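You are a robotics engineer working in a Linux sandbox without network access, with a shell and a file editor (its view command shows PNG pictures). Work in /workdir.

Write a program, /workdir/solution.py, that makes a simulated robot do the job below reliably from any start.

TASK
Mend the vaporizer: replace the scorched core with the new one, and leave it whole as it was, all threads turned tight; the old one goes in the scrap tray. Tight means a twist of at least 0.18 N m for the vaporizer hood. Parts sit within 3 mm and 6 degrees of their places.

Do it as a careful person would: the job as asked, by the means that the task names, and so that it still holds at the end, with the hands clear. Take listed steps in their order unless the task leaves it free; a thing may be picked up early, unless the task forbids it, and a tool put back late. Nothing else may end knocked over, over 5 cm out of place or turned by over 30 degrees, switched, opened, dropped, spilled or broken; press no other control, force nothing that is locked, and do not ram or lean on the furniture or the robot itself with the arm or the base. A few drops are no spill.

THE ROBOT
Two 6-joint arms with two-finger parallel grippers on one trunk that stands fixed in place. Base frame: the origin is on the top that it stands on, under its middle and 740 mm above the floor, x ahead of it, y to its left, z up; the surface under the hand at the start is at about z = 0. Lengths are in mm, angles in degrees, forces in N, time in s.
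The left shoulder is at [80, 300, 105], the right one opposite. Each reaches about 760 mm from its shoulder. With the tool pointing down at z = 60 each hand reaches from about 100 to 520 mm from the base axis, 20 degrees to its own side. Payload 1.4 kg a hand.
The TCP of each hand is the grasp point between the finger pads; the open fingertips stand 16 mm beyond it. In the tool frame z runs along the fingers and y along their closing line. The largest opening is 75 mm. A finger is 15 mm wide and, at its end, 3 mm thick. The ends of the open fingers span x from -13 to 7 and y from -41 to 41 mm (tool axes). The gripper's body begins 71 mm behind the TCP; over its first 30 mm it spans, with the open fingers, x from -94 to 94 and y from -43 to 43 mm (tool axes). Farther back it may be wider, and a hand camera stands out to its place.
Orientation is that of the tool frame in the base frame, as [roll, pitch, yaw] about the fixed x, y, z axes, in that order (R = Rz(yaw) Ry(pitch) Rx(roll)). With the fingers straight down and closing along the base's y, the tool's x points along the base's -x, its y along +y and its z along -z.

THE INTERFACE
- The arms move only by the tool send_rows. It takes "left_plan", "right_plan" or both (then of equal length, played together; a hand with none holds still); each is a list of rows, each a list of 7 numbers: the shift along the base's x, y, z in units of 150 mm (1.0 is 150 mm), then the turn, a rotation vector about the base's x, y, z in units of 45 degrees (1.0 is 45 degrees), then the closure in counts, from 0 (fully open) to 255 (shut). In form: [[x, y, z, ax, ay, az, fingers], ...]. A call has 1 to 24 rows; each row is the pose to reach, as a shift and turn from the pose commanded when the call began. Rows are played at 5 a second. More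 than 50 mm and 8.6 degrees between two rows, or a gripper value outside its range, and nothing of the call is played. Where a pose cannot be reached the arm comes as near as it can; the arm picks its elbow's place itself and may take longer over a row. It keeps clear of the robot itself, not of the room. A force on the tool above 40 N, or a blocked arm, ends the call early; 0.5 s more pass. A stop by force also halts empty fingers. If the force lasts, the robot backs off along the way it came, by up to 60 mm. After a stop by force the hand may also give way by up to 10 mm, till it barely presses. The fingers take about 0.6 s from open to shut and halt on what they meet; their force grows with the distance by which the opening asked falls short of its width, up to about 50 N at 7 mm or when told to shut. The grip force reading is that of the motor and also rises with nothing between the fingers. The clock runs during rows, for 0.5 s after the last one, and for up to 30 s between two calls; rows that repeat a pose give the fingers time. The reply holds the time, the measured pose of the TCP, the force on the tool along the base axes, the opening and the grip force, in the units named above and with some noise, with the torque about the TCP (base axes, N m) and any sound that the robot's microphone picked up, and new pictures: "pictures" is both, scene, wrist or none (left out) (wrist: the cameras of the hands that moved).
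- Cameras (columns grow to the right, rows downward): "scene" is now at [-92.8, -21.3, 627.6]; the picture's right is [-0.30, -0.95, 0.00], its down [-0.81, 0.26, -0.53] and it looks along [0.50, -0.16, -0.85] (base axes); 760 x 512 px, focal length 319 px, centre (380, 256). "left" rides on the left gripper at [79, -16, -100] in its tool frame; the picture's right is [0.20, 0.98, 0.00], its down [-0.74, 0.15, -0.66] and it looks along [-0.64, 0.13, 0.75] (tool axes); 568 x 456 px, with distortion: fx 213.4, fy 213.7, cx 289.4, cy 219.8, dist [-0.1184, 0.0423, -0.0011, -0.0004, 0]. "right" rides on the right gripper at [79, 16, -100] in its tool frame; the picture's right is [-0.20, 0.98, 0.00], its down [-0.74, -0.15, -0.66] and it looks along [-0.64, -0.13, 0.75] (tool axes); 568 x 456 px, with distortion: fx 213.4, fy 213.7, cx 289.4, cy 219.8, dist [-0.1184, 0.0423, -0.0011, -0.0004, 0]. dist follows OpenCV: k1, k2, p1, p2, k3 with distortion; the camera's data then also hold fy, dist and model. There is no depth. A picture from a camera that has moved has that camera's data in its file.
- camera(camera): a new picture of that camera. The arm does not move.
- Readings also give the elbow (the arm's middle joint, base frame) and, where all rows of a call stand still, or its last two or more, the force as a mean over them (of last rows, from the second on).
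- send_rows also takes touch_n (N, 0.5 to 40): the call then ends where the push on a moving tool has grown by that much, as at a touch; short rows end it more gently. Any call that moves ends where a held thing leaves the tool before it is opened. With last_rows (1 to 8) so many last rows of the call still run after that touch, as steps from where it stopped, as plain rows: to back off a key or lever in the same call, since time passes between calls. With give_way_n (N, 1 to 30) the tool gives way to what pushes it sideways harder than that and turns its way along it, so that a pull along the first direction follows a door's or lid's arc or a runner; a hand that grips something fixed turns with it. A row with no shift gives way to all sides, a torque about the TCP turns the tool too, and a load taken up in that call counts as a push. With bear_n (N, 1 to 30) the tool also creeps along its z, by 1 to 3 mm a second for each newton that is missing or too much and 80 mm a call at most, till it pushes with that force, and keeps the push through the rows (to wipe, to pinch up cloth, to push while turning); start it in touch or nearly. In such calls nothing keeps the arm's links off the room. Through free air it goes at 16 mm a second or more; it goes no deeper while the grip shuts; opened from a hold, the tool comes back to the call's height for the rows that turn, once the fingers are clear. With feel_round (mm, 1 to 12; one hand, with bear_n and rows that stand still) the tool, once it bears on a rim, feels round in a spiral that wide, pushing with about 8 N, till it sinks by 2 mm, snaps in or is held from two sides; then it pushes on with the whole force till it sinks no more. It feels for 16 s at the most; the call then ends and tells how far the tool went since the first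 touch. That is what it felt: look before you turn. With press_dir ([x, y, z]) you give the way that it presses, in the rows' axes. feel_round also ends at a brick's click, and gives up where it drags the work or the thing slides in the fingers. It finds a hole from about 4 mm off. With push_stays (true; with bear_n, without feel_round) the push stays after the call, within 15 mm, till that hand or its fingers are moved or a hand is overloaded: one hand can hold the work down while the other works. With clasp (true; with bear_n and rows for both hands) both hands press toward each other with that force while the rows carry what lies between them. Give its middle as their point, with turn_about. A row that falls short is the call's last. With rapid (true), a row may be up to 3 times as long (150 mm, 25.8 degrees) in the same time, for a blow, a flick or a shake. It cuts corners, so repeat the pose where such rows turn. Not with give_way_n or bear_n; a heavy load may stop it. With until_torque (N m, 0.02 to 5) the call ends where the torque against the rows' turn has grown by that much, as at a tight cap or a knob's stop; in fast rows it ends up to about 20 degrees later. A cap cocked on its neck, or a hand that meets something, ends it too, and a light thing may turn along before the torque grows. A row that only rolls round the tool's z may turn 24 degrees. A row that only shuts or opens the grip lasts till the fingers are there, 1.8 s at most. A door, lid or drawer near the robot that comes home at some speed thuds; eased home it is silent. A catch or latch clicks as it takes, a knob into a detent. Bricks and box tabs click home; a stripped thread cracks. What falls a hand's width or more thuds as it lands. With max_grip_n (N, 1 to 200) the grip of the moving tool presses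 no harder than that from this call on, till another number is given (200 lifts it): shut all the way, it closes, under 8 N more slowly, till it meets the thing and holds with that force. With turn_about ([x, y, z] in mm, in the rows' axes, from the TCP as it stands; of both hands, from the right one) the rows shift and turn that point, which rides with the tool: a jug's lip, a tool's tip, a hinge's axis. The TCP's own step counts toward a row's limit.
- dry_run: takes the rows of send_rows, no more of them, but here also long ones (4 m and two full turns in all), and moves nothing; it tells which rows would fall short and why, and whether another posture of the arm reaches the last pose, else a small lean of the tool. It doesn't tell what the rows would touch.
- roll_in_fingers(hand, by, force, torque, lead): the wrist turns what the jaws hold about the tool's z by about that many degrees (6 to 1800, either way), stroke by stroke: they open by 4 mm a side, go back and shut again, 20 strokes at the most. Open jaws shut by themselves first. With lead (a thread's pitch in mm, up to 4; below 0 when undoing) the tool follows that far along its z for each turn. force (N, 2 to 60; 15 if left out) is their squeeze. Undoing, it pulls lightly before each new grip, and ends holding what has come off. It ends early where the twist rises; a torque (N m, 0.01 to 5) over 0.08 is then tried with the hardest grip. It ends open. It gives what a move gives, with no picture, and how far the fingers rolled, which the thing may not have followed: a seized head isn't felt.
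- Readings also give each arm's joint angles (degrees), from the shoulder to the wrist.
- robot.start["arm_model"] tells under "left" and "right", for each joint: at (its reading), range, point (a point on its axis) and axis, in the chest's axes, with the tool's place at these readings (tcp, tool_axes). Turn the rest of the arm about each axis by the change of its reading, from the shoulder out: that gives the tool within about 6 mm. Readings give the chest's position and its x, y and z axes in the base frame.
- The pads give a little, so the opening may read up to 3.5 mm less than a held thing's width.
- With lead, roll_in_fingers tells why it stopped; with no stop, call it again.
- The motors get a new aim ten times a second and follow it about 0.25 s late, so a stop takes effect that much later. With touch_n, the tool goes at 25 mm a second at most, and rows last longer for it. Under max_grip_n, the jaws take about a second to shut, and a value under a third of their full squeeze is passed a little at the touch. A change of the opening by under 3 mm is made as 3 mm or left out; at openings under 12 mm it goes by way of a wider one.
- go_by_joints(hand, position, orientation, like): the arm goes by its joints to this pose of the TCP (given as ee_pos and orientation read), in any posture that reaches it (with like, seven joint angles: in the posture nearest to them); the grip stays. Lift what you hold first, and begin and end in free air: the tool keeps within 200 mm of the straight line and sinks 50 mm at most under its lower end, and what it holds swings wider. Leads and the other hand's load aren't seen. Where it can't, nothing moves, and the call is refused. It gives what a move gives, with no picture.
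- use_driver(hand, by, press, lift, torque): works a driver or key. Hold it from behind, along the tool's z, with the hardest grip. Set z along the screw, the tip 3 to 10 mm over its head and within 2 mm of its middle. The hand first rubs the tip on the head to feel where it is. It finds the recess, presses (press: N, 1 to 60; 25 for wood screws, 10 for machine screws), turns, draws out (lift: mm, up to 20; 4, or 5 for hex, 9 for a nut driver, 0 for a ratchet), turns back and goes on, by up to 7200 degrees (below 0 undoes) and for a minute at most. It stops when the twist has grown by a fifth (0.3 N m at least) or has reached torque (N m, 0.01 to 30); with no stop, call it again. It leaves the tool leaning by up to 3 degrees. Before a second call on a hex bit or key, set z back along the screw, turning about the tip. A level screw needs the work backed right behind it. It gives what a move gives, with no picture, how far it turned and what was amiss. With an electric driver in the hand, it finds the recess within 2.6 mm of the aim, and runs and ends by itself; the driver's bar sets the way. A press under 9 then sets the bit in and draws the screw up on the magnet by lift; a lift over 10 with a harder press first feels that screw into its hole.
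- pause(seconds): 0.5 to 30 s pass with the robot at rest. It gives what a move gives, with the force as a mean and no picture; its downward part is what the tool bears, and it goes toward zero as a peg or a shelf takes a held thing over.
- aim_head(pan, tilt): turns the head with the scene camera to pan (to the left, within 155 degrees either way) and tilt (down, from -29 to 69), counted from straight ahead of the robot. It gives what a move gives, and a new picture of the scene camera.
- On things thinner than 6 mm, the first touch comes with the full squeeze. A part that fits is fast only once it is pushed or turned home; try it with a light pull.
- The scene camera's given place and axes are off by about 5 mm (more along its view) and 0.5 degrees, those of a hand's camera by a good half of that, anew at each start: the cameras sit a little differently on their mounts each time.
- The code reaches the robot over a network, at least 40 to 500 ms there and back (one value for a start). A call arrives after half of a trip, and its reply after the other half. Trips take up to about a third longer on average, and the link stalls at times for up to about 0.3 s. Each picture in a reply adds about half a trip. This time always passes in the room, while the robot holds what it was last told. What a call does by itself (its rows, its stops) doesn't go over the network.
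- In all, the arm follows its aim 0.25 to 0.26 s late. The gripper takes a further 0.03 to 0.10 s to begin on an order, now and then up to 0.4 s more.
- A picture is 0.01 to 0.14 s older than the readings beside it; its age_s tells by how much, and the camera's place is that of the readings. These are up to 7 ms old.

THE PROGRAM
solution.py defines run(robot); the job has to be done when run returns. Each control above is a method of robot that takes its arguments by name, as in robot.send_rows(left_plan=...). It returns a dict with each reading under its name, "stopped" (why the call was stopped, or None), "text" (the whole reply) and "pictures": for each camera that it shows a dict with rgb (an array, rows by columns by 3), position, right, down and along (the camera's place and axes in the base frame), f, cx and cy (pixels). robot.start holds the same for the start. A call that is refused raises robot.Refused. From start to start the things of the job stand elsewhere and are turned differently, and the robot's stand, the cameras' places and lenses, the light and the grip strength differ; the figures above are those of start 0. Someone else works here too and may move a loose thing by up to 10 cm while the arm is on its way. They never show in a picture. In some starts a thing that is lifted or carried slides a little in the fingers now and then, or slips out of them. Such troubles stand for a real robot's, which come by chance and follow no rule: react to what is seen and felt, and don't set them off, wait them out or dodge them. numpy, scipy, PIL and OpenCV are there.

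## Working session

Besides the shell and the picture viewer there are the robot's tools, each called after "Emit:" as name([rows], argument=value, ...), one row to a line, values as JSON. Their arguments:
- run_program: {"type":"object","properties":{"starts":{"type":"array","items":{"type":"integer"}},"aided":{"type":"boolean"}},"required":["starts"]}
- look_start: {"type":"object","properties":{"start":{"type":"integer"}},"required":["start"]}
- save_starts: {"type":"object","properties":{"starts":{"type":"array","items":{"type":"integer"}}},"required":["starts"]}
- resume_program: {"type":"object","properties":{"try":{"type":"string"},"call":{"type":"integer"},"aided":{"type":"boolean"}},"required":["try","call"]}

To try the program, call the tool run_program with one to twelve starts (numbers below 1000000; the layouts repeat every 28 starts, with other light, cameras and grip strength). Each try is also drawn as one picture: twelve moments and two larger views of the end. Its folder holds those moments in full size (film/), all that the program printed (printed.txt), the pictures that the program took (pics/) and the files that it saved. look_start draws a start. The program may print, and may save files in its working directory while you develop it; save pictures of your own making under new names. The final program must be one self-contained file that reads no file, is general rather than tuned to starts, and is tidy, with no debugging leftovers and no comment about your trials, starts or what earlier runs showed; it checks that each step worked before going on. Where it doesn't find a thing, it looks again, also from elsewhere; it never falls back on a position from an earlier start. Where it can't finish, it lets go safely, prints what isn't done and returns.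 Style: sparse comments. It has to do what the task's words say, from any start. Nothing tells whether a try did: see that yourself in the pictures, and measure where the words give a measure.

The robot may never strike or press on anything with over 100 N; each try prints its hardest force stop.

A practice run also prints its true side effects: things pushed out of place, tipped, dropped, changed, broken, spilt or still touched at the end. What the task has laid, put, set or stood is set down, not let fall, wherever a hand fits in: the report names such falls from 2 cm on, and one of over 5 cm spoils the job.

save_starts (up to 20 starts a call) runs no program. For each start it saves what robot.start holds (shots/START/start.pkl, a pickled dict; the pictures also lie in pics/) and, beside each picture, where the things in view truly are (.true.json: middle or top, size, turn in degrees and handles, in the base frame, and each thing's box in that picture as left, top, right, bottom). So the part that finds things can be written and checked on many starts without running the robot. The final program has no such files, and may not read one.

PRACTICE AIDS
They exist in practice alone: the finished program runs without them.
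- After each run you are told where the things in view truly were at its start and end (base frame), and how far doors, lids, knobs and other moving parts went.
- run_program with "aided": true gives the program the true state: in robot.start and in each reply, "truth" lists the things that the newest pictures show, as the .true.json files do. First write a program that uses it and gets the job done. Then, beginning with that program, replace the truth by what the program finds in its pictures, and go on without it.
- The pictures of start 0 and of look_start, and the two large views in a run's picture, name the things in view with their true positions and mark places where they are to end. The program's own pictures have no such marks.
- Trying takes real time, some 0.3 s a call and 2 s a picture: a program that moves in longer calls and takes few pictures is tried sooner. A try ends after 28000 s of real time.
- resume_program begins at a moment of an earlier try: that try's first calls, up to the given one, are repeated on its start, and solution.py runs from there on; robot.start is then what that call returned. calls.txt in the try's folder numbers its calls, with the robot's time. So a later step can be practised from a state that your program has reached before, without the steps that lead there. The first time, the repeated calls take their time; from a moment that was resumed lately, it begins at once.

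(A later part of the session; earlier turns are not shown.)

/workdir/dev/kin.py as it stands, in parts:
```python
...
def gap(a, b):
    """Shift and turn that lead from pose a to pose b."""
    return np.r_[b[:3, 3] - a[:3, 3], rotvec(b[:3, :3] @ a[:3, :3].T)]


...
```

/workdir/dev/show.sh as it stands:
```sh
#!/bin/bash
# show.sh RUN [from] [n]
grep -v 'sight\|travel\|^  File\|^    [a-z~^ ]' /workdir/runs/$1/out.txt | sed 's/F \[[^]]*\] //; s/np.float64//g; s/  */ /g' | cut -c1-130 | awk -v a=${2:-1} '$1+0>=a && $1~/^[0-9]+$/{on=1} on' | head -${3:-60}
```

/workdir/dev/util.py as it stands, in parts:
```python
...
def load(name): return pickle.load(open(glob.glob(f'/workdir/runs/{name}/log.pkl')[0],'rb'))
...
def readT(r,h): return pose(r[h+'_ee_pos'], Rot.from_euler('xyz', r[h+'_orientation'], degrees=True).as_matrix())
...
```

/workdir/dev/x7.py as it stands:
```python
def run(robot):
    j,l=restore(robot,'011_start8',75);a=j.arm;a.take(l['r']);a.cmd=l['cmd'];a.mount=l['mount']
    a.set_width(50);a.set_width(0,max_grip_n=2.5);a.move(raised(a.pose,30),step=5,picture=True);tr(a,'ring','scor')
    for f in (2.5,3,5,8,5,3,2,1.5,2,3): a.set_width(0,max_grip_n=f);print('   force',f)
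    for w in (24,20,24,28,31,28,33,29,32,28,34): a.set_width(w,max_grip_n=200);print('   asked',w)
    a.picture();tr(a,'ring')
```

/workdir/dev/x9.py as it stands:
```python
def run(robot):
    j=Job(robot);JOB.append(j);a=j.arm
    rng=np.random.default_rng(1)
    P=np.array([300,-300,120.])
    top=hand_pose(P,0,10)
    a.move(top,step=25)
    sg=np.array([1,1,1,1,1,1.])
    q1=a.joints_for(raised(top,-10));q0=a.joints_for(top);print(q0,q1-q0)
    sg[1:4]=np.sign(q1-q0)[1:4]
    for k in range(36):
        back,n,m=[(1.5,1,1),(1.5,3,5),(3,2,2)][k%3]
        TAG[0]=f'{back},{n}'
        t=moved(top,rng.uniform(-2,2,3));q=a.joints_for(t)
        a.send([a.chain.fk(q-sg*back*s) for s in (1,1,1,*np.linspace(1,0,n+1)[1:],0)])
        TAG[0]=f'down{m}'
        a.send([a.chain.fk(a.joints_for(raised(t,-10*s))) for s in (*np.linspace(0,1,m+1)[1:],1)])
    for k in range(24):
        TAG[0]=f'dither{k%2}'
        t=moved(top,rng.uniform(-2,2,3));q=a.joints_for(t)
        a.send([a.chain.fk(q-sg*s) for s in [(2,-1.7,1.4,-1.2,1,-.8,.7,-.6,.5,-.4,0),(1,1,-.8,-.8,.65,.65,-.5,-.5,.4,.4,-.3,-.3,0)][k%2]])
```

```bash
cd /workdir; head -70 runs/026_start110/out.txt | sed 's/np.float64//g; s/  */ /g' | cut -c1-190
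```

```text
 fit vaporizer 1.69 any 7 [ 231.5 -140.2 38. ] tilt 0.0 moved [ 231.5 -140.2 0. ]
 mount 0.9320987654320988 [ 77.99 15.86 -101.24]
 travel 1.1 clear 50.5 rows 18
1 [ 203.5 -168.2 247.1] lag [-0.7 -1.3 1.8 -0.2] F [0.6, -0.6, 0.4] Mz 0.02 w 75.0 0.0
 sight 0.85 [ 4.1 6.41 2.96 0.51 -1.57 0.49] sd [19.52 19.41 8.09 1.85 1.89 11.29]
 fit scrap tray 0 any 1 [ 0. 0. 11.] tilt 0.0 moved [0. 0. 0.] ERR [-232. 421. 0.] ttilt 0
 fit new core 1.11 any 1 [ 309.5 -281.5 21.2] tilt 0.0 moved [ 309.5 -281.5 0.7] ERR [-4.5 1.5 1.2] ttilt 0
 travel 0.8 clear 33.9 rows 10
2 [ 220.9 -169.6 233. ] lag [ 0.4 0.1 3.4 -0.1] F [0.0, -0.9, 1.0] Mz 0.0 w 75.0 0.0
 sight 0.8 [-1.68 0.71 -0.6 -0.11 0.15 0.32] sd [2.03 2.31 1.21 0.54 0.48 0.51]
 fit scrap tray 0 any 1 [ 0. 0. 11.] tilt 0.0 moved [0. 0. 0.] ERR [-232. 421. 0.] ttilt 0
 travel 1.3 clear 36.0 rows 16
3 [ 192.6 -142.5 230.8] lag [0.9 0.9 1.7 0. ] F [0.0, 0.8, -1.0] Mz 0.02 w 75.0 0.0
 sight 0.82 [-0.12 0.81 -0.26 0.19 0.15 -0.37] sd [1.78 1.56 0.89 0.37 0.4 0.47]
 fit scrap tray 0.87 any 1 [ 229.9 -421. 11. ] tilt 0.0 moved [ 229.9 -421. 0. ] ERR [-2.1 -0. 0. ] ttilt 0
4 scene
 travel 1.1 clear 28.1 rows 10
5 hood>aside [ 222.7 -137.7 229.1] lag [0.5 0.9 2.1 0.1] F [-1.3, 0.3, -0.8] Mz 0.01 w 75.0 0.0
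 sight 0.91 [-0.39 0.3 -1.02 -0.18 0.23 0.11] sd [0.93 0.92 1.31 0.28 0.27 0.46]
 fit vaporizer hood 2.41 any 2 [ 226.6 -135.8 107.3] tilt 0.3 moved [ 1.1 0.4 -2.7] ERR [-4.4 3.2 -2.7] ttilt 0
 plan vaporizer hood 1.7 (69, 20, (25.0), (73.0), (0.0), array([156., 22., 0.]))
 travel 0.8 clear 31.2 rows 7
6 hood>aside [ 223.6 -138.3 229.1] lag [-0.8 -1.2 2.2 0.2] F [0.4, -0.1, 0.7] Mz 0.0 w 75.0 0.0
7 hood>aside [ 222.5 -137.1 136.3] lag [-0.2 0.3 0.7 0.2] F [1.9, 0.4, 0.8] Mz 0.0 w 75.0 0.1
8 hood>aside [ 222.5 -137.1 136.3] lag [-0.2 0.2 0.7 0.1] F [0.5, 0.1, -0.5] Mz -0.01 w 53.0 34.6
MOVED desk vaporizer [231.0, -139.0, 38.0] [222.0, -148.0, 98.0] -53.0 -55.0
9 hood>aside [ 216.9 -141.1 199.6] lag [ -6. -4.5 -30.1 -0.2] F [-0.1, -1.6, -22.6] Mz -0.01 w 52.8 33.0
 sight 0.24 [ 1.64 0.62 0.55 0.09 -0.12 -0.34] sd [0.95 0.99 0.84 0.24 0.25 0.44]
MISHAP the vaporizer is not where it was
10 hood>aside [ 216.9 -138.7 178.5] lag [ 0.3 2.3 -21.6 -0.3] F [0.1, -0.6, -19.2] Mz -0.01 w 52.8 33.3
11 hood>aside [ 217.4 -137.6 199.8] lag [ -0.1 0.8 -26.9 -0.4] F [-0.4, -0.6, -22.1] Mz 0.02 w 52.8 33.0
 travel 144.9 clear -11.1 rows 4
12 hood>aside [ 213.2 -146.3 134.7] lag [ 5.1 -4.9 24.7 -3.3] F [2.0, -5.3, 18.6] Mz -0.3 w 53.9 31.5
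13 hood>aside [ 212.3 -146.9 129.5] lag [ 4.3 -5.6 43. -2.9] F [0.7, -6.2, 35.5] Mz -0.29 w 54.1 32.9
14 hood>aside [ 213.6 -147.1 135.3] lag [0. 0. 0. 0.] F [1.2, -1.2, 4.1] Mz 0.02 w 53.9 31.4 stops so far: 1, the hardest at 41 N stopped in row 16 (right hand): the force on the tool passed
15 hood>aside [ 213.7 -147. 135.7] lag [ 0.2 0. 0.4 -0.1] F [0.8, -0.6, -0.4] Mz 0.02 w 73.9 0.0 stops so far: 1, the hardest at 41 N
MOVED desk vaporizer [221.0, -147.0, 98.0] [223.0, -150.0, 38.0] -55.0 -44.0
16 hood>aside [ 213.2 -146.7 158.7] lag [-1.3 -0.3 -8. 0.2] F [-0.2, 0.5, -1.3] Mz -0.01 w 73.9 0.0 stops so far: 1, the hardest at 41 N
 fit vaporizer 0.0 any 5 [ 173.5 -195. 38. ] tilt 0.0 moved [-51.9 -58.8 0. ] ERR [-49.5 -45. 0. ] ttilt 0
17 scene
 fit vaporizer 0.33 any 5 [ 222.3 -150.7 38. ] tilt 0.0 moved [ -3.1 -14.5 0. ] ERR [-0.7 -0.7 0. ] ttilt 0
 travel 3.8 clear 17.5 rows 4
18 hood>aside [ 217.9 -142.1 250.9] lag [-0.1 0.7 -9.3 0.4] F [-0.4, 0.2, -0.9] Mz -0.01 w 73.9 0.1 stops so far: 1, the hardest at 41 N
 fit vaporizer 0.0 any 5 [ 221.2 -136.6 38. ] tilt 0.0 moved [-4.2 -0.4 0. ] ERR [-1.8 13.4 0. ] ttilt 0
19 scene
 fit vaporizer 0.33 any 5 [ 222. -151. 38.] tilt 0.0 moved [ -3.5 -14.8 0. ] ERR [-1. -1. 0.] ttilt 0
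 travel 0.4 clear 40.7 rows 4
20 hood>aside [137.7 -89.8 253.3] lag [ 0.9 0.9 -6.8 0.3] F [-0.1, 0.1, -0.1] Mz 0.04 w 73.9 0.1 stops so far: 1, the hardest at 41 N
 fit vaporizer 0.0 any 5 [ 226.5 -140.4 38. ] tilt 0.0 moved [ 1. -4.2 0. ] ERR [3.5 9.6 0. ] ttilt 0
21 scene
 fit vaporizer 2.18 any 5 [ 223. -150.3 38. ] tilt 0.0 moved [ -2.4 -14.1 0. ] ERR [ 0. -0.3 0. ] ttilt 0
 fit vaporizer hood 1.0 any 2 [ 218.3 -145.7 109.5] tilt 0.0 moved [2. 1.2 3.3] ERR [-4.7 4.3 -0.5] ttilt 0
 travel 1.0 clear 27.1 rows 9
22 hood>aside [ 213.6 -147.2 222.9] lag [-1.6 2. -3.9 0.8] F [-0.2, 0.4, -0.1] Mz -0.03 w 73.9 0.1 stops so far: 1, the hardest at 41 N
 sight 0.85 [-6.12 3.41 -0.32 -0.07 0.08 0.94] sd [15.87 15.86 0.74 0.22 0.22 11.1 ]
 fit vaporizer hood 2.18 any 2 [ 217.3 -147.3 109.4] tilt 0.5 moved [ 5.1 -4.9 -0.1] ERR [-5.7 2.7 -0.6] ttilt 0
 plan vaporizer hood 1.7 (69, 20, (24.0), (73.0), (0.0), array([156., 22., 0.]))
 travel 1.2 clear 25.4 rows 9
23 hood>aside [ 213.3 -148.9 217. ] lag [-1.7 -0.1 -3.1 0.4] F [-0.8, 1.0, 1.4] Mz -0.04 w 73.9 0.0 stops so far: 1, the hardest at 41 N
24 hood>aside [ 212.8 -147.5 133.8] lag [-0.6 1.5 -4.1 0.9] F [1.2, 0.3, 1.5] Mz -0.01 w 73.9 0.0 stops so far: 1, the hardest at 41 N
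25 hood>aside [ 212.5 -148.5 134.5] lag [-1.8 1.8 -5.3 0.9] F [0.6, 0.9, 0.6] Mz -0.01 w 73.9 0.1 stops so far: 1, the hardest at 41 N
26 hood>aside [ 213.8 -149.2 134.5] lag [-1.5 1.7 -5.3 0.8] F [0.4, 1.7, 1.0] Mz 0.0 w 73.9 0.0 stops so far: 1, the hardest at 41 N
27 hood>aside [ 213.3 -149.1 135. ] lag [-1.5 1.1 -4.8 0.7] F [1.1, 1.1, 0.5] Mz -0.02 w 73.9 0.2 stops so far: 1, the hardest at 41 N
28 hood>aside [ 213.4 -148.9 134.7] lag [-1. 0.8 -5.1 0.5] F [1.4, -0.2, 1.0] Mz -0.01 w 73.9 0.1 stops so far: 1, the hardest at 41 N
29 hood>aside [ 213.5 -148.8 135.8] lag [-1.1 0.9 -4. 0.5] F [0.6, 0.3, 1.6] Mz -0.01 w 73.9 0.0 stops so far: 1, the hardest at 41 N
 sweep [(-64.82710860335465), (65.17289139664535)]
30 hood>aside [ 211.7 -144.2 133.5] lag [-2.2 0.2 -6. 0.9] F [-0.3, -0.5, -0.4] Mz 0.02 w 73.9 0.2 stops so far: 1, the hardest at 41 N
 sight 0.94 [-1.3 -0.02 -0.37 -0.11 0.23 0.02] sd [1.22 1.3 0.82 0.26 0.27 0.47]
 fit vaporizer hood 0.65 [ 216.5 -146.2 110.5] tilt 0.2 moved [-0.3 0.1 1.1] ERR [-6.5 3.8 0.5] ttilt 0
31 hood>aside [ 212.8 -144.7 134.6] lag [-2. -0.8 -5.2 0.7] F [-0.2, -1.8, 0.1] Mz -0.04 w 53.5 45.2 stops so far: 1, the hardest at 41 N
```

```bash
cd /workdir/dev; cat > ../tmp/g.py <<'E'
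from util import *
for s in range(100,112):
    st,L=load(f'026_start{s}')
    import zlib
    out=[];prev=None
    for i,l in enumerate(L):
        if l['tag']=='ring>aside' and l['h']!='scene':
            arms,k,*_=pickle.loads(zlib.decompress(l['snap']));a=arms[k]
            ask=round(75*(1-a['closure']/255),1)
            if ask!=prev and ask<45: out.append(f"{ask}>{a['width']}/{a['force']}"+('!' if l['r']['stopped'] else ''))
            elif ask!=prev and out and out[-1]!='|': out.append('|')
            prev=ask
    print(s,*out)
E
PYTHONPATH=. python3 ../tmp/g.py
```

```text
Traceback (most recent call last):
  File "/workdir/dev/../tmp/g.py", line 1, in <module>
    from util import *
  File "/workdir/dev/util.py", line 2, in <module>
    import sys,pickle,glob,json,cv2,numpy as np
ModuleNotFoundError: No module named 'cv2'
```

```bash
cd /workdir/dev; cat > ../py <<'E'
#!/bin/bash
PYTHONPATH=/workdir/dev:$PYTHONPATH exec python3 "$@"
E
chmod +x ../py; ../py ../tmp/g.py
```

```text
100 34.3>35.4/9.1 | 34.3>36.0/17.0 43.0>42.9/0.0 35.4>35.7/60.1 43.0>42.9/0.0 41.8>42.9/0.1 43.0>42.9/0.1 40.8>39.9/0.0 43.0>42.9/0.1 39.7>39.9/0.0 43.0>42.9/0.1 38.6>38.7/0.1 | 34.3>35.7/16.7 43.0>42.9/0.0 35.3>35.7/59.8 43.0>42.6/0.1 41.7>42.6/0.0 43.0>42.6/0.0 40.7>39.6/0.1 43.0>42.6/0.1 39.6>39.6/0.0 43.0>42.6/0.0 38.6>38.7/0.1 | 34.3>36.0/16.7 43.0>42.9/0.0 35.3>36.3/8.1 | 34.3>36.0/22.2 43.0>42.9/0.0 36.0>36.0/58.7! | 34.3>35.4/17.5 43.0>43.5/0.0 35.4>35.1/56.9! | 34.3>36.0/22.5 43.0>42.9/0.1 36.0>36.0/58.4! | 34.3>35.4/9.3 |
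101 34.3>35.9/22.1 43.0>42.9/0.1 36.0>35.5/56.5! | 34.3>35.9/21.4 43.0>42.9/0.2 35.9>35.5/56.6! | 34.3>35.9/21.7 43.0>42.9/0.1 35.9>35.5/56.1! | 34.3>35.9/21.7 43.0>42.9/0.1 35.9>36.3/58.1! | 34.3>35.9/17.9 43.0>42.9/0.0 35.5>35.9/59.2 43.0>42.9/0.1 41.8>42.9/0.1 43.0>42.9/0.1 40.8>40.0/0.1 43.0>42.9/0.2 39.7>40.0/0.1 43.0>42.9/0.0 38.7>38.9/0.2 | 34.3>35.9/21.5 43.0>42.9/0.1 35.9>35.9/58.8! | 34.3>35.9/17.2 43.0>42.9/0.1 35.4>36.3/7.3 | 34.3>35.1/17.3 43.0>43.3/0.0 35.4>35.5/1.9 43.0>42.5/0.0 34.6>35.5/12.2 43.0>43.3/0.1 35.0>34.8/56.6! | 34.3>35.5/10.0 | 34.3>35.5/17.2 43.0>42.5/0.1 35.4>35.5/58.8! | 34.3>35.5/15.9 43.0>42.5/0.1 35.2>35.5/59.1! | 34.3>35.5/16.3 43.0>42.5/0.0 35.3>35.5/59.5 43.0>42.5/0.2 41.6>42.5/0.0 43.0>42.5/0.0 40.6>39.6/0.1 43.0>42.5/0.2 39.5>39.6/0.0 43.0>42.5/0.0 38.5>38.5/0.1 | 34.3>35.5/16.1 43.0>42.5/0.1 35.2>35.5/60.2 43.0>42.5/0.2 41.7>42.5/0.0 43.0>42.5/0.1 40.6>39.6/0.2 43.0>42.5/0.1 39.6>39.6/0.1 43.0>42.5/0.1 38.6>38.5/0.0 | 34.3>35.9/15.7 43.0>42.9/0.1 35.2>36.3/7.8 | 34.3>35.5/10.1 |
102 34.3>36.4/11.9 43.0>43.4/0.0 34.7>36.4/10.5 | 34.3>36.1/9.0 | 34.3>36.4/10.5 |
103 34.3>35.9/16.9 43.0>42.9/0.1 35.3>35.4/55.1! | 34.3>35.9/16.4 43.0>42.9/0.1 35.3>36.2/7.7 | 34.3>35.9/21.6 43.0>42.9/0.1 35.9>35.9/56.8! | 34.3>35.9/21.5 43.0>42.9/0.0 35.9>35.9/56.3! | 34.3>35.9/21.1 43.0>42.9/0.1 35.9>35.9/58.2 43.0>42.9/0.1 42.1>42.9/0.2 43.0>42.9/0.1 41.0>40.0/0.0 43.0>42.9/0.0 40.0>40.0/0.1 43.0>42.9/0.1 38.9>38.9/0.0 | 34.3>35.9/21.8 43.0>42.9/0.0 36.0>35.9/56.7! | 34.3>36.2/16.5 43.0>43.2/0.1 35.3>36.5/7.6 | 34.3>35.4/16.4 43.0>43.5/0.1 35.3>34.8/55.0! | 34.3>35.4/9.4 | 34.3>35.4/9.1 | 34.3>35.9/16.3 43.0>42.9/0.1 35.3>36.5/7.6 |
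104 34.3>35.8/19.2 43.0>42.8/0.0 35.6>35.6/50.9! | 34.3>35.4/14.9 43.0>43.4/0.1 35.1>35.0/50.4! | 34.3>35.6/8.7 | 34.3>36.0/20.3 43.0>43.0/0.0 35.8>35.8/52.7 43.0>42.8/0.0 41.3>42.8/0.1 43.0>42.8/0.1 40.2>39.9/0.0 43.0>42.8/0.1 39.2>38.9/0.1 43.0>42.8/0.1 38.1>37.9/0.1 | 34.3>36.0/19.8 43.0>43.0/0.0 35.7>35.8/51.8 43.0>42.8/0.2 41.1>39.9/0.0 43.0>42.8/0.1 40.1>39.9/0.0 43.0>42.8/0.0 39.0>38.9/0.0 43.0>42.8/0.0 37.9>37.9/0.0 | 34.3>36.0/19.5 43.0>43.0/0.1 35.7>35.8/52.3 43.0>42.8/0.0 41.2>42.8/0.2 43.0>42.8/0.1 40.1>39.9/0.1 43.0>42.8/0.0 39.1>38.9/0.1 43.0>42.8/0.2 38.0>37.9/0.1 | 34.3>35.7/15.4 43.0>42.7/0.1 35.2>36.0/6.2 | 34.3>35.8/19.0 43.0>42.8/0.0 35.6>35.7/51.1! | 34.3>35.8/14.3 43.0>42.8/0.1 35.0>35.8/6.0 43.0>42.8/0.0 34.7>35.8/13.8 43.0>42.8/0.0 35.4>35.6/51.5! | 34.3>35.8/14.6 43.0>42.8/0.1 35.1>36.1/6.4 |
105 34.3>36.1/12.9 43.0>43.2/0.0 34.8>36.1/12.4 43.0>43.2/0.1 35.3>36.4/7.2 | 34.3>36.1/12.9 43.0>43.2/0.0 34.8>36.3/12.0 43.0>43.3/0.0 35.3>36.5/7.5 | 34.3>35.8/11.0 43.0>42.6/0.1 34.6>35.9/6.4 |
106 34.3>36.4/11.3 43.0>43.4/0.1 34.6>36.2/10.4 | 34.3>36.4/10.0 | 34.3>36.2/10.1 |
107 34.3>36.0/15.4 43.0>43.0/0.0 35.2>36.4/7.5 | 34.3>35.8/10.2 | 34.3>35.5/9.6 | 34.3>35.5/11.2 43.0>43.6/0.1 34.6>35.6/6.4 |
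108 34.3>35.8/9.2 | 34.3>35.8/14.9 43.0>42.8/0.0 35.1>36.1/6.8 | 34.3>35.8/11.3 43.0>42.8/0.0 34.6>36.1/14.6 43.0>43.1/0.2 35.4>36.4/7.3 | 34.3>35.8/15.6 43.0>42.8/0.1 35.2>36.1/6.8 |
109 34.3>35.6/9.1 | 34.3>35.6/16.1 43.0>42.8/0.1 35.2>35.6/59.6 43.0>42.6/0.0 41.6>42.6/0.0 43.0>42.6/0.1 40.6>39.6/0.0 43.0>42.6/0.0 39.5>39.6/0.1 43.0>42.6/0.1 38.5>38.6/0.0 | 34.3>36.1/17.1 43.0>43.0/0.0 35.4>36.3/7.8 | 34.3>36.1/17.8 43.0>43.2/0.1 35.5>36.6/8.1 | 34.3>36.1/22.1 43.0>43.0/0.1 36.0>36.1/58.8! | 34.3>36.1/17.4 43.0>43.0/0.0 35.4>36.6/8.3 |
110 34.3>36.1/16.4 43.0>42.9/0.0 35.3>36.3/6.7 | 34.3>36.3/15.8 43.0>43.3/0.0 35.2>36.5/11.3 43.0>43.6/0.1 35.6>36.7/7.0 | 34.3>36.3/16.3 43.0>43.3/0.0 35.3>36.5/15.7 43.0>43.6/0.1 36.2>36.3/53.7! | 33.0>35.6/26.3 | 33.0>36.1/27.5 | 34.3>36.1/16.5 43.0>43.1/0.1 35.3>36.5/7.4 | 34.3>36.1/16.0 43.0>43.1/0.1 35.2>36.5/7.6 |
111 34.3>35.6/15.8 43.0>42.4/0.0 35.2>35.1/53.9! | 34.3>36.1/20.5 43.0>43.2/0.0 35.8>35.9/55.9 43.0>42.9/0.0 41.7>42.9/0.0 43.0>42.9/0.1 40.7>40.0/0.1 43.0>42.9/0.1 39.6>40.0/0.0 43.0>42.9/0.1 38.6>39.0/0.1 | 34.3>35.9/20.6 43.0>42.9/0.1 35.8>36.1/57.0 43.0>43.2/0.1 41.9>43.2/0.1 43.0>43.2/0.0 40.8>40.0/0.0 43.0>43.2/0.0 39.8>40.0/0.1 43.0>43.2/0.1 38.7>39.0/0.0 | 34.3>36.1/22.3 43.0>43.2/0.2 36.0>36.1/55.3! | 34.3>35.6/16.3 43.0>42.6/0.0 35.3>35.4/56.0 43.0>43.4/0.0 41.2>40.3/0.2 43.0>43.4/0.1 40.2>40.3/0.1 43.0>43.4/0.0 39.1>39.5/0.0 43.0>43.4/0.0 38.1>38.5/0.0 | 34.3>35.6/15.7 43.0>42.6/0.0 35.2>35.4/55.7! | 34.3>35.9/15.9 43.0>42.9/0.0 35.2>36.1/7.8 | 34.3>35.4/16.1 43.0>43.4/0.1 35.2>35.6/56.7 43.0>42.6/0.0 41.3>42.6/0.1 43.0>42.6/0.0 40.2>39.5/0.0 43.0>42.6/0.2 39.2>39.5/0.0 43.0>42.6/0.1 38.1>38.5/0.2 | 34.3>35.4/15.9 43.0>43.4/0.0 35.2>35.6/2.2 43.0>42.6/0.0 34.4>35.6/11.6 43.0>42.4/0.2 34.8>35.6/6.8 | 21.5>21.1/0.0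 | 34.3>35.9/21.0 43.0>42.9/0.1 35.9>35.9/55.5! | 34.3>35.9/16.8 43.0>42.9/0.0 35.3>36.4/7.7 | 33.0>35.9/33.8 |
```

```bash
cd /workdir/dev; grep -n "max_grip\|set_width" x5.py x6.py x7.py x8.py x9.py x10.py | cut -c1-260; ls ../runs | cut -c1-3 | uniq -c | tr '\n' ' '; grep -h "left the tool" ../runs/026_start103/out.txt | head -3; grep -h '>> PULL' ../runs/026_*/out.txt | sed 's/np.float64//g' | sort -k3,3n -k5,5n
```

```text
x5.py:10:    a.move(at(s,104),step=3,rest=1,picture=True);a.set_width(0,25,picture=True);T()
x5.py:14:    a.set_width(55,picture=True);T(); a.move(at(t,130,ln=20),step=12,picture=True)
x5.py:24:    a.move(at(h,132,0,4,30),step=4,rest=1,picture=True);a.set_width(0,25,picture=True);T()
x5.py:28:    a.set_width(55,picture=True);T()
x6.py:18:    a.set_width(0,45)
x6.py:24:    a.set_width(70)
x7.py:3:    a.set_width(50);a.set_width(0,max_grip_n=2.5);a.move(raised(a.pose,30),step=5,picture=True);tr(a,'ring','scor')
x7.py:4:    for f in (2.5,3,5,8,5,3,2,1.5,2,3): a.set_width(0,max_grip_n=f);print('   force',f)
x7.py:5:    for w in (24,20,24,28,31,28,33,29,32,28,34): a.set_width(w,max_grip_n=200);print('   asked',w)
x8.py:11:        try: a.set_width(w,**k)
x10.py:8:        try: a.set_width(w,**k)
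      1 003       3 004       1 005       1 006       1 007       1 008       1 009       3 010       2 011       1 012       1 013       1 014       3 015       6 016       1 017       1 018       1 019       1 020       1 021       1 022       1 023      12 024       1 025      12 026 70 ring>aside [ 294.5 -170.2  104.3] lag [0. 0. 0. 0.] F [-0.5, -0.2, 1.2] Mz 0.04 w 35.4 55.1 stopped in row 3 (right hand): the held thing left the tool; the commanded pose is now the measured one
MISHAP stopped in row 3 (right hand): the held thing left the tool; the commanded pose is now the measured one
78 ring>aside [ 295.5 -168.4  131. ] lag [0. 0. 0. 0.] F [0.3, -1.5, -1.4] Mz 0.01 w 35.1 1.1 stopped in row 3 (right hand): the held thing left the tool; the commanded pose is now the measured one
>> PULL 7 45 21.3 105.9 0.0 -> 31.7 1.6 ((18.0), 0)
>> PULL 7 16 21.7 117.8 41.0 -> 32.2 1.3 ((21.6), 41)
>> PULL 7 10 26.3 105.2 0.0 -> 32.8 0.1 ((27.4), 33)
>> PULL 7 16 27.5 117.9 32.0 -> 31.2 1.4 ((18.5), 33)
>> PULL 7 10 29.0 117.6 17.0 -> 33.7 0.0 ((31.4), 42)
>> PULL 7 16 33.8 110.1 28.0 -> 33.0 0.0 ((23.0), 44)
>> PULL 7 16 35.1 118.0 41.0 -> 32.9 0.0 ((71.4), 180)
>> PULL 8.3 10 0.0 102.6 0.0 -> 39.0 0.1 ((36.1), 0)
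>> PULL 8.3 10 0.0 103.2 0.0 -> 38.9 0.2 ((36.7), 0)
>> PULL 8.3 16 0.0 105.0 0.0 -> 38.6 0.1 ((36.4), 0)
>> PULL 8.3 16 0.0 106.6 0.0 -> 38.5 0.0 ((42.5), 0)
>> PULL 8.3 45 0.0 103.3 0.0 -> 38.5 0.1 ((37.8), 0)
>> PULL 8.3 45 0.0 106.6 0.0 -> 37.9 0.2 ((41.4), 0)
>> PULL 8.3 10 0.1 103.5 0.0 -> 37.9 0.0 ((39.3), 0)
>> PULL 8.3 10 0.1 104.4 0.0 -> 38.5 0.1 ((39.5), 0)
>> PULL 8.3 10 0.1 104.6 0.0 -> 37.9 0.0 ((39.6), 0)
>> PULL 8.3 10 0.1 106.2 0.0 -> 38.7 0.0 ((40.7), 0)
>> PULL 8.3 16 0.1 106.9 0.0 -> 38.7 0.1 ((40.9), 0)
>> PULL 8.3 45 0.1 102.0 0.0 -> 39.0 0.0 ((37.8), 0)
>> PULL 8.3 10 0.2 104.6 0.0 -> 38.9 0.0 ((39.3), 0)
>> PULL 8.3 45 0.2 102.0 0.0 -> 38.5 0.0 ((36.5), 0)
>> PULL 8.3 10 6.2 103.9 0.0 -> 34.9 0.9 ((14.9), 4)
>> PULL 8.3 10 6.4 105.3 0.0 -> 34.6 0.6 ((15.6), 4)
>> PULL 8.3 16 6.4 106.5 0.0 -> 34.8 1.1 ((17.4), 3)
>> PULL 8.3 45 6.4 106.5 0.0 -> 35.0 1.0 ((18.3), 2)
>> PULL 8.3 10 6.7 100.1 0.0 -> 36.3 6.5 ((8.0), 0)
>> PULL 8.3 10 6.8 104.2 0.0 -> 34.6 1.2 ((14.9), 0)
>> PULL 8.3 10 6.8 106.3 0.0 -> 34.7 0.0 ((40.0), 0)
>> PULL 8.3 16 6.8 105.0 0.0 -> 35.0 0.6 ((16.3), 3)
>> PULL 8.3 45 7.2 104.9 0.0 -> 35.4 0.7 ((17.2), 0)
>> PULL 8.3 45 7.3 104.3 0.0 -> 35.1 0.4 ((18.2), 0)
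>> PULL 8.3 45 7.3 104.9 0.0 -> 35.0 0.5 ((18.4), 0)
>> PULL 8.3 10 7.5 106.4 0.0 -> 35.1 0.4 ((19.5), 0)
>> PULL 8.3 10 7.5 107.5 0.0 -> 35.4 0.7 ((18.8), 4)
>> PULL 8.3 16 7.6 105.7 0.0 -> 35.1 1.1 ((16.5), 4)
>> PULL 8.3 45 7.6 105.3 0.0 -> 35.1 0.3 ((18.5), 0)
>> PULL 8.3 16 7.7 103.9 0.0 -> 35.1 0.7 ((16.9), 1)
>> PULL 8.3 16 7.7 105.3 0.0 -> 35.1 0.1 ((29.8), 27)
>> PULL 8.3 16 7.8 104.6 0.0 -> 34.8 1.3 ((15.5), 3)
>> PULL 8.3 16 7.8 104.8 0.0 -> 35.2 1.2 ((16.9), 3)
>> PULL 8.3 16 7.8 105.6 0.0 -> 34.8 0.8 ((17.6), 5)
>> PULL 8.3 16 8.1 103.2 0.0 -> 36.6 7.8 ((11.3), 0)
>> PULL 8.3 45 8.1 103.6 0.0 -> 35.1 0.2 ((18.3), 0)
>> PULL 8.3 45 8.7 106.4 0.0 -> 34.2 1.0 ((20.0), 1)
>> PULL 8.3 16 9.0 105.4 0.0 -> 34.7 0.7 ((17.6), 0)
>> PULL 8.3 10 9.1 107.0 0.0 -> 34.2 0.2 ((17.9), 4)
>> PULL 8.3 16 9.1 105.5 0.0 -> 34.0 0.8 ((16.8), 4)
>> PULL 8.3 45 9.1 106.1 0.0 -> 34.0 0.4 ((21.7), 0)
>> PULL 8.3 16 9.2 106.7 0.0 -> 34.2 0.7 ((17.7), 1)
>> PULL 8.3 10 9.3 106.0 0.0 -> 34.2 0.5 ((16.4), 5)
>> PULL 8.3 16 9.4 104.5 0.0 -> 34.0 0.9 ((19.3), 0)
>> PULL 8.3 10 9.6 106.4 0.0 -> 33.8 0.3 ((18.0), 2)
>> PULL 8.3 16 10.0 104.9 0.0 -> 33.7 0.0 ((39.2), 0)
>> PULL 8.3 45 10.0 104.0 0.0 -> 34.7 0.3 ((13.9), 1)
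>> PULL 8.3 10 10.1 104.8 0.0 -> 34.4 2.8 ((14.7), 180)
>> PULL 8.3 45 10.1 106.4 0.0 -> 34.5 0.8 ((17.8), 1)
>> PULL 8.3 16 10.2 107.0 0.0 -> 34.0 0.4 ((17.7), 4)
>> PULL 8.3 10 10.4 103.9 0.0 -> 34.3 0.9 ((13.3), 1)
>> PULL 8.3 10 10.5 105.3 0.0 -> 34.4 0.3 ((14.5), 1)
>> PULL 8.3 16 10.5 106.0 0.0 -> 34.7 0.9 ((16.7), 3)
>> PULL 9.3 16 7.0 98.9 0.0 -> 36.7 6.7 ((6.7), 0)
>> PULL 9.3 10 8.3 106.9 0.0 -> 35.2 0.8 ((18.5), 1)
>> PULL 10.3 10 7.4 107.7 0.0 -> 35.2 0.7 ((18.7), 0)
>> PULL 10.3 16 7.6 108.4 0.0 -> 35.2 0.8 ((19.3), 0)
```

```bash
cd /workdir/dev; cat x8.py x10.py | cut -c1-220; ls ../runs | sed -n 14,40p | tr '\n' ' '; for r in 019 020 021 022 023; do echo $r; grep -h '>>' ../runs/${r}_*/out.txt | cut -c1-150 | head -14; done
```

```text
def run(robot):
    j,l=restore(robot,'011_start8',75);a=j.arm;a.take(l['r']);a.cmd=l['cmd'];a.mount=l['mount']
    b=j.bench
    for t in b.things: t.pose=l['things'][t.name]
    b.base.doubt=3;b.ring.pose=None;b.old.carrier=b.base
    def mv(*t,**k):
        for _ in range(2):
            try: return a.move(*t,**k)
            except Mishap as m: print('stop',m)
    def sw(w,**k):
        try: a.set_width(w,**k)
        except Mishap as m: print('stop',m)
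    home=a.pose.copy()
    sw(28);mv(raised(home,28),step=5,picture=True);tr(a,'ring','scor')
    far=moved(home,[20,-150,50,0,0,-30])
    mv(far,raised(home,28),far,raised(home,28),step=26,picture=True);tr(a,'ring','scor')
    for off,w in (((0,0),33),((2,0),34),((0,2),33),((-2,-1),28)):
        h=moved(home,[*off,0])
        a.settle(raised(h,22),step=3);a.picture();tr(a,'ring','scor')
        if w!=28: sw(w,picture=True);tr(a,'ring')
        mv(raised(h,10),step=3,picture=True);tr(a,'ring')
        sw(38,picture=True);tr(a,'ring')
        sw(48,picture=True);tr(a,'ring','scor')
        t=thing(a.reply,'seal ring')
        if t['centre'][2]>94:
            mv(raised(home,30),step=8);sw(30);mv(raised(home,4),step=4,picture=True);tr(a,'ring');mv(raised(home,15),step=8);sw(48)
        a.settle(home);sw(28);mv(raised(home,28),step=5,picture=True);tr(a,'ring','scor')
def run(robot):
    j,l=restore(robot,'016_start0',110);a=j.arm;b=j.bench;ring=b.ring
    def mv(*t,**k):
        for _ in range(2):
            try: return a.move(*t,**k)
            except Slipped as m: t=t[-1:];print('>> stop')
    def sw(w,**k):
        try: a.set_width(w,**k)
        except Slipped as m: print('>> stop')
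    F=lambda:a.reply['right_finger_force']
    def look(tag):
        a.picture();t=thing(a.reply,'seal ring');print('>>',tag,'ring below TCP',round(a.pose[2,3]-t['centre'][2],1),'tilt',t['tilt'],'w',a.width,F())
    spot=ring.resting(np.array([360,-310.,0]))
    j.hold=BY_WALL;plan=j.plan(ring,[spot]);j.reach_for(ring,12,plan[1]);j.grip(ring);j.lift(ring);j.put(ring,'table',plan[2]);j.let_go(ring)
    for ask in (33.5,33.5,32,30):
        j.bring(ring,'seat')
        j.hold=Hold(8.5,37,200,2,stop=ask)
        plan=j.plan(ring,[spot]);j.reach_for(ring,*plan[:2]);j.grip(ring)
        print('>> ===== grip',round(ask,1),a.width,F(),round(a.pose[2,3]-92,1))
        h=a.pose.copy()
        for d in (3,6,8,10,12,14,16,18,20,23,27):
            mv(raised(h,d),step=2,picture=True);look(str(gap(h,a.pose)[:3].round(1)))
        ring.carrier=None
        try: j.travel(j.tool_for(raised(plan[2],25)),picture=True)
        except Slipped: print('>> stop');j.travel(j.tool_for(raised(plan[2],25)),picture=True)
        look('carried');j.set_down(ring,plan[2]);j.let_go(ring);ring.doubt=6
011_start8 012_start8 013_start8 014_start8 015_start10 015_start16 015_start2 016_start0 016_start1 016_start3 016_start4 016_start5 016_start8 017_start0 018_start0 019_start0 020_start0 021_start0 022_start0 023_start0 024_start10 024_start11 024_start12 024_start13 024_start14 024_start16 024_start18 019
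>> ===== 33.5 10 28
>> grip 35.3 11.9
>> stop
>> lifted ring below TCP 14.4 tilt 2 w 32.5 1.4 core [279.0, -106.0, 85.0]
>> shut ring below TCP 18.5 tilt 1 w 26.6 4.0 core [279.0, -106.0, 85.0]
>> carried ring below TCP 16.6 tilt 2 w 26.6 3.1 core [279.0, -106.0, 85.0]
>> ===== 33.5 6 29
>> grip 36.1 13.6
>> stop
>> lifted ring below TCP 17.5 tilt 0 w 33.3 0.4 core [279.0, -105.0, 85.0]
>> shut ring below TCP 31.7 tilt 40 w 29.7 0.1 core [279.0, -105.0, 85.0]
>> carried ring below TCP -47.5 tilt 40 w 29.7 0.0 core [279.0, -105.0, 85.0]
020
021
>> ===== 0 15 25
>> grip 35.6 11.4
>> lifted ring below TCP 16.0 tilt 1 w 18.5 21.5 core [278.0, -105.0, 85.0]
>> stop
    a.picture();t=thing(a.reply,'seal ring');print('>>',tag,'ring below TCP',round(a.pose[2,3]-t['centre'][2],1),'tilt',t['tilt'],'w',a.width,a.reply[
022
>> ===== table 36 36.4 0.0 10.8
>> carried ring below TCP 24.8 tilt 0 w 36.4 0.0
>> ===== table 35.5 35.6 0.1 11.5
>> carried ring below TCP 15.3 tilt 1 w 35.8 1.3
>> ===== table 35 34.7 1.5 10.1
>> carried ring below TCP 18.1 tilt 0 w 34.7 1.5
>> ===== table 34.5 34.7 0.9 10.9
>> carried ring below TCP 26.2 tilt 0 w 34.7 0.0
>> ===== table 34 33.6 0.7 12.7
>> carried ring below TCP 12.8 tilt 0 w 33.6 0.6
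>> ===== table 33.5 33.3 0.9 12.1
>> carried ring below TCP 12.2 tilt 0 w 33.3 0.7
>> ===== table 33 33.3 0.7 12.3
>> carried ring below TCP 12.0 tilt 0 w 33.3 0.9
023
>> ===== grip 33.5 35.6 9.1 12.6
>> [-0.2  0.2  2.5] ring below TCP 12.2 tilt 1 w 35.6 8.9
>> [ 0.1 -0.   5.7] ring below TCP 12.4 tilt 1 w 35.6 9.1
>> [-0.  -0.   7.3] ring below TCP 13.0 tilt 1 w 35.6 8.5
>> [0.2 0.1 9.4] ring below TCP 13.1 tilt 1 w 35.6 8.8
>> [ 0.2 -0.2 11.3] ring below TCP 13.0 tilt 1 w 35.6 8.6
>> [-0.2  0.1 13.1] ring below TCP 12.8 tilt 1 w 35.6 8.2
>> stop
>> [ 0.6  0.2 15.9] ring below TCP 12.6 tilt 21 w 34.2 4.5
>> stop
>> [ 0.5  0.2 17.7] ring below TCP 14.4 tilt 23 w 33.6 2.5
>> [-0.3 -0.8 18.9] ring below TCP 20.5 tilt 34 w 33.3 0.1
>> [ 0.5 -0.  23.5] ring below TCP 25.2 tilt 34 w 33.3 0.0
>> [ 0.1 -0.4 26.9] ring below TCP 28.6 tilt 34 w 33.3 0.0
```

```bash
cd /workdir/dev; cat > ../tmp/f.py <<'E'
from util import *
import collections
D=collections.defaultdict(list)
for p in sorted(glob.glob(f'/workdir/runs/{sys.argv[1]}*/fits.pkl')):
    for f in pickle.load(open(p,'rb')):
        if f['truth'] is None: continue
        D[f['name'],bool(f['more'])].append(f['found'])
for k,v in sorted(D.items()): print(k,len(v),np.percentile(v,[0,2,10,25,50,90]))
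E
../py ../tmp/f.py 026; ./show.sh 024_start16 1 400 | grep -n -B6 -A3 MISHAP | head -30
```

```text
('herb chamber', False) 48 [0.77 0.78 0.82 0.86 0.92 0.95]
('herb chamber', True) 36 [0.88 0.94 1.33 1.56 1.83 2.34]
('new core', False) 22 [0.71 0.74 0.79 0.83 0.87 0.92]
('new core', True) 36 [0.04 0.18 0.93 1.1  1.7  2.06]
('scorched core', False) 22 [0.69 0.7  0.74 0.8  0.87 0.93]
('scorched core', True) 12 [1.14 1.23 1.59 1.71 1.89 2.31]
('scrap tray', True) 31 [0.   0.   0.   0.   0.21 1.45]
('seal ring', False) 173 [0.01 0.06 0.65 0.78 0.85 0.94]
('seal ring', True) 206 [0.3  0.68 0.96 1.34 1.88 2.17]
('vaporizer', True) 6 [0.   0.   0.   0.   0.16 1.26]
('vaporizer hood', False) 170 [0.57 0.6  0.64 0.67 0.7  0.74]
('vaporizer hood', True) 38 [1.   1.13 1.23 1.84 2.1  2.63]
57-43 hood>aside [199.2 190.8 148.6] lag [-0.1 0.3 -0.9 0. ] Mz -0.02 w 52.9 34.9
58-44 hood>aside [198. 191.2 158.5] lag [-0.6 0.9 -2.7 0.2] Mz 0.0 w 52.9 35.9
59-45 hood>aside [197.1 196.2 157.9] lag [-0.9 1.6 -0.5 0.6] Mz 0.02 w 52.9 35.1
60-MOVED desk vaporizer [202.0, 192.0, 38.0] [194.0, 199.0, 82.0] -75.0 -76.0
61-46 hood>aside [189.7 202.8 205.1] lag [ -7.7 7.5 -24.1 0.2] Mz 0.01 w 52.7 34.7
62- SEARCH {'name': 'desk vaporizer', 'centre': [194.0, 199.0, 82.0], 'size': [140.0, 130.0, 76.0], 'yaw': -76.0, 'tilt': 1, 'foot_to
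63:MISHAP the vaporizer is not where it was
64-MOVED desk vaporizer [194.0, 199.0, 82.0] [196.0, 198.0, 38.0] -76.0 -76.0
65-47 hood>aside [197.4 197.5 228.2] lag [ 0.1 2.2 -0.9 0.2] Mz 0.01 w 59.7 0.1
66-48 hood>aside [198.2 197.8 256.9] lag [ 0.5 0.9 -2.5 0.1] Mz 0.02 w 59.7 0.1
67- SEARCH {'name': 'vaporizer hood', 'centre': [196.0, 198.0, 118.0], 'size': [54.0, 54.0, 96.0], 'yaw': -49.0, 'tilt': 0, 'foot_top
68- SEARCH {'name': 'desk vaporizer', 'centre': [196.0, 198.0, 38.0], 'size': [140.0, 130.0, 76.0], 'yaw': -76.0, 'tilt': 0, 'foot_to
69:MISHAP the vaporizer is not where it was
70-49 hood>aside [198.2 197.8 256.9] lag [ 0.5 0.9 -2.5 0.1] Mz 0.0 w 59.7 0.0
71-50 hood>aside [197.3 199.5 287.4] lag [-0.8 1.8 0.9 -0. ] Mz -0.04 w 59.7 0.1
72-51 hood>aside [194.8 200.7 238.3] lag [ 1.9 -0.3 1.8 0.1] Mz -0.05 w 59.7 0.0
```

```bash
cd /workdir/dev; cat > ../tmp/l.py <<'E'
from util import *
for s in range(28):
    T={}
    for f in glob.glob(f'/workdir/shots/{s}/pics/*.true.json'):
        d=json.load(open(f));d=d if isinstance(d,list) else d.get('things',d)
        for t in d:
            if 'centre' in t: T[t['name']]=t
    main=['desk vaporizer','new core','scrap tray','leaflet']
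    print(s,*[f"{n.split()[-1]}{tuple(int(x) for x in T[n]['centre'][:2])}" for n in main if n in T],'|',*[f"{n}{tuple(int(x) for x in t['centre'][:2])}h{int(t['foot_top_z'][1])}" for n,t in T.items() if n not in main+['vaporizer hood','mouthpiece','scorched core','seal ring','herb chamber','screen cap']])
E
../py ../tmp/l.py | sed 's/, /,/g'
```

```text
0 vaporizer(279,-105) core(371,-286) tray(445,-443) leaflet(541,87) | tissue box(620,-380)h125 vape box(620,-590)h22
1 vaporizer(286,-140) core(401,-274) tray(417,-390) leaflet(562,132) | tissue box(670,-430)h125
2 vaporizer(403,181) core(259,128) tray(348,-134) leaflet(614,415) | vape box(670,-340)h22 tissue box(670,-130)h125
3 vaporizer(290,-146) core(224,-322) tray(344,-415) leaflet(529,103) | tissue box(670,-430)h125
4 vaporizer(182,-177) core(315,-31) tray(230,-413) leaflet(529,182) | tissue box(620,-380)h125 vape box(620,-590)h22
5 vaporizer(247,-109) core(405,-88) tray(414,-356) leaflet(585,61) | tissue box(670,-330)h125 vape box(670,-540)h22
6 vaporizer(243,-171) tray(464,-513) leaflet(495,186) | tissue box(670,-430)h125
7 vaporizer(305,-177) core(468,-396) tray(541,-284) leaflet(457,68) | tissue box(778,-184)h125
8 vaporizer(281,-132) core(404,-218) tray(457,-376) leaflet(610,51) | tissue box(670,-330)h125 vape box(670,-540)h22
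9 vaporizer(305,-175) core(394,-336) tray(341,-503) leaflet(605,-122) | tissue box(670,-530)h125
10 vaporizer(217,198) core(404,-52) tray(439,-228) leaflet(599,279) | vape box(670,-340)h22 tissue box(670,-130)h125
11 vaporizer(293,-172) core(274,-307) tray(344,-490) leaflet(590,15) | tissue box(670,-530)h125
12 vaporizer(283,-93) core(184,-340) tray(405,-281) leaflet(537,283) | tissue box(670,-330)h125 vape box(670,-540)h22
13 vaporizer(317,-137) core(268,-311) tray(487,-389) leaflet(519,208) | tissue box(670,-330)h125 vape box(670,-540)h22
14 vaporizer(246,-144) core(453,-217) tray(328,-433) leaflet(554,45) | tissue box(670,-430)h125
15 vaporizer(341,-91) core(256,-299) tray(426,-326) leaflet(566,297) | tissue box(670,-330)h125 vape box(670,-540)h22
16 vaporizer(202,192) core(347,213) tray(211,-86) leaflet(471,573) | vape box(570,-240)h22 tissue box(570,-30)h125 flower tin(570,-590)h45
17 vaporizer(349,-135) core(439,-521) tray(262,-385) leaflet(590,-6) | tissue box(670,-530)h125
18 vaporizer(358,262) core(408,120) tray(441,-81) leaflet(587,554) | vape box(670,-240)h22 tissue box(670,-30)h125 flower tin(670,-590)h45
19 vaporizer(294,-165) core(451,-136) tray(372,-387) leaflet(541,148) | tissue box(670,-430)h125
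20 vaporizer(337,-125) core(433,-318) tray(184,-427) leaflet(591,107) | tissue box(670,-430)h125
21 vaporizer(247,272) core(177,131) tray(339,-127) leaflet(515,480) | vape box(620,-240)h22 tissue box(620,-30)h125 flower tin(620,-590)h45
22 vaporizer(305,-193) core(397,-63) tray(373,-370) leaflet(572,19) | tissue box(670,-430)h125
23 vaporizer(207,-99) core(340,-45) tray(470,-389) leaflet(606,123) | tissue box(670,-330)h125 vape box(670,-540)h22
24 vaporizer(271,-125) core(258,-423) tray(465,-516) leaflet(516,16) | tissue box(670,-430)h125
25 vaporizer(266,-137) core(302,-268) tray(365,-420) leaflet(542,219) | tissue box(670,-330)h125 vape box(670,-540)h22
26 vaporizer(231,-139) core(314,-283) tray(232,-421) leaflet(539,-26) | tissue box(620,-480)h125
27 vaporizer(316,325) core(349,149) tray(385,-134) leaflet(553,492) | vape box(670,-240)h22 tissue box(670,-30)h125 flower tin(670,-590)h45
```

```bash
cd /workdir/dev; grep -h "stopped in" ../runs/026_start110/out.txt | head -1 | cut -c100-600; cat > ../tmp/f2.py <<'E'
from util import *
for s in range(100,112):
    st,L=load(f'026_start{s}');seg=[];out=[]
    for l in L+[None]:
        if l is None or l['r']['stopped'] and l['tag']!='pause':
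            if len(seg)>7: out.append(f"{len(seg)}{np.median(seg,0)[[0,1,2,5]].round(1)}")
            seg=[]
        elif l['h']!='scene': seg.append(gap(l['cmd'],readT(l['r'],l['h'])))
    print(s,*out)
E
../py ../tmp/f2.py | sed 's/  */ /g'; ./show.sh 025_start7 1 400 | grep 'hood>seat' | tail -32
```

```text
 so far: 1, the hardest at 41 N stopped in row 16 (right hand): the force on the tool passed its limit at 41 N (the readings are from after the stop); the commanded pose is now the measured one
100 67[-0.6 0.3 -1.3 0.2] 64[ 0.8 -0.2 0.8 -0. ] 26[ 0.5 -0.5 1.1 -0. ] 9[0.1 0.1 0. 0.1] 54[-0. 0.1 0.3 0.1]
101 70[-1. -0.6 0. 0. ] 8[-0.1 0.4 2.5 -0.1] 24[-0.5 1.1 2.5 0. ] 9[-0.8 0.5 2.3 -0.1] 32[ 0.2 -0.2 0.9 -0.2] 9[-0. 0.2 2.5 0.1] 10[ 0.8 -0.9 -0.5 -0.1] 46[-0.2 0.9 2.6 0.1] 26[ 0.2 -0.3 1.5 -0.1] 14[0.2 0.3 0.2 0. ] 20[-0. 0.1 0.1 0. ] 46[-0.2 -0.4 0.5 -0.2]
102 69[-1.1 0.2 -0.2 -0. ] 26[0.4 0.3 2.6 0. ] 103[-0.1 -0. 1.1 -0. ]
103 68[-0.6 -0.7 -0.9 0. ] 24[ 0.4 -0.1 2. 0. ] 24[ 1.1 0.1 1.5 -0.1] 8[ 0. 0.3 2.1 -0.1] 25[-0.1 0.3 2.5 -0.1] 9[ 0.3 0. 0.2 -0. ] 11[0.3 0.1 2.2 0.1] 52[-0.1 -0.6 0.1 -0. ]
104 74[-0.6 -0.7 -0.1 -0.1] 8[ 0.1 0.1 0.5 -0. ] 86[0.1 0.7 0.4 0. ] 24[ 0.4 -0. 1.1 0.1] 10[ 0.5 0.1 -0.3 0.2] 9[-0.1 0.6 -1.1 -0.1] 52[-0.2 -0.2 -0.1 -0. ]
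105 70[-0.9 0.4 -1.3 0.1] 30[-0.1 0.3 1.1 -0. ] 27[ 0.1 0.4 0.7 -0.1] 54[-0.2 0.6 -0.7 0. ]
106 71[-0.6 -1. -0.5 0. ] 113[-0.2 -0. -0. 0.1]
107 73[-0.4 -0.6 -1.2 -0. ] 10[-0.1 0.6 -0.6 0. ] 27[-0. 0.5 0.6 -0. ] 27[ 0.1 -0.1 0.7 0.1] 26[ 0.2 -0.1 1.2 0.1] 55[-0.3 0.2 -0.3 0. ]
108 66[-0.9 -0.9 -0.7 0. ] 27[-0.1 0.5 1.1 0. ] 12[0.1 0.1 2.9 0.1] 28[-0.3 -0.4 1.1 0. ] 55[-0.1 -0.2 -1. 0.1]
109 71[-1.2 -0.6 -0.6 0.1] 48[ 0.1 0.7 3.1 -0.1] 39[-0.1 0.3 1.8 -0. ] 10[ 0. 0.3 1.6 -0. ] 59[0.4 0.1 0.1 0. ]
110 12[ 0.1 0.1 1.8 -0.1] 111[-1. 0.2 -4.8 0.5] 26[0.1 0.2 0.9 0.1] 26[ 0.2 0.2 2.4 -0.1] 52[-0. 0. -0.5 -0. ]
111 68[-0.7 -0.2 -0.7 0. ] 43[ 0.1 -0.3 0.9 0.1] 27[ 1.2 -0.7 2.4 -0.1] 9[ 0.9 -0.7 2.8 0.1] 51[0.1 0. 1.1 0.1] 27[ 0.7 0. 1.8 -0.1] 11[0.4 0.3 0.8 0.1] 33[-0.5 -0.1 -0.2 0. ]
```

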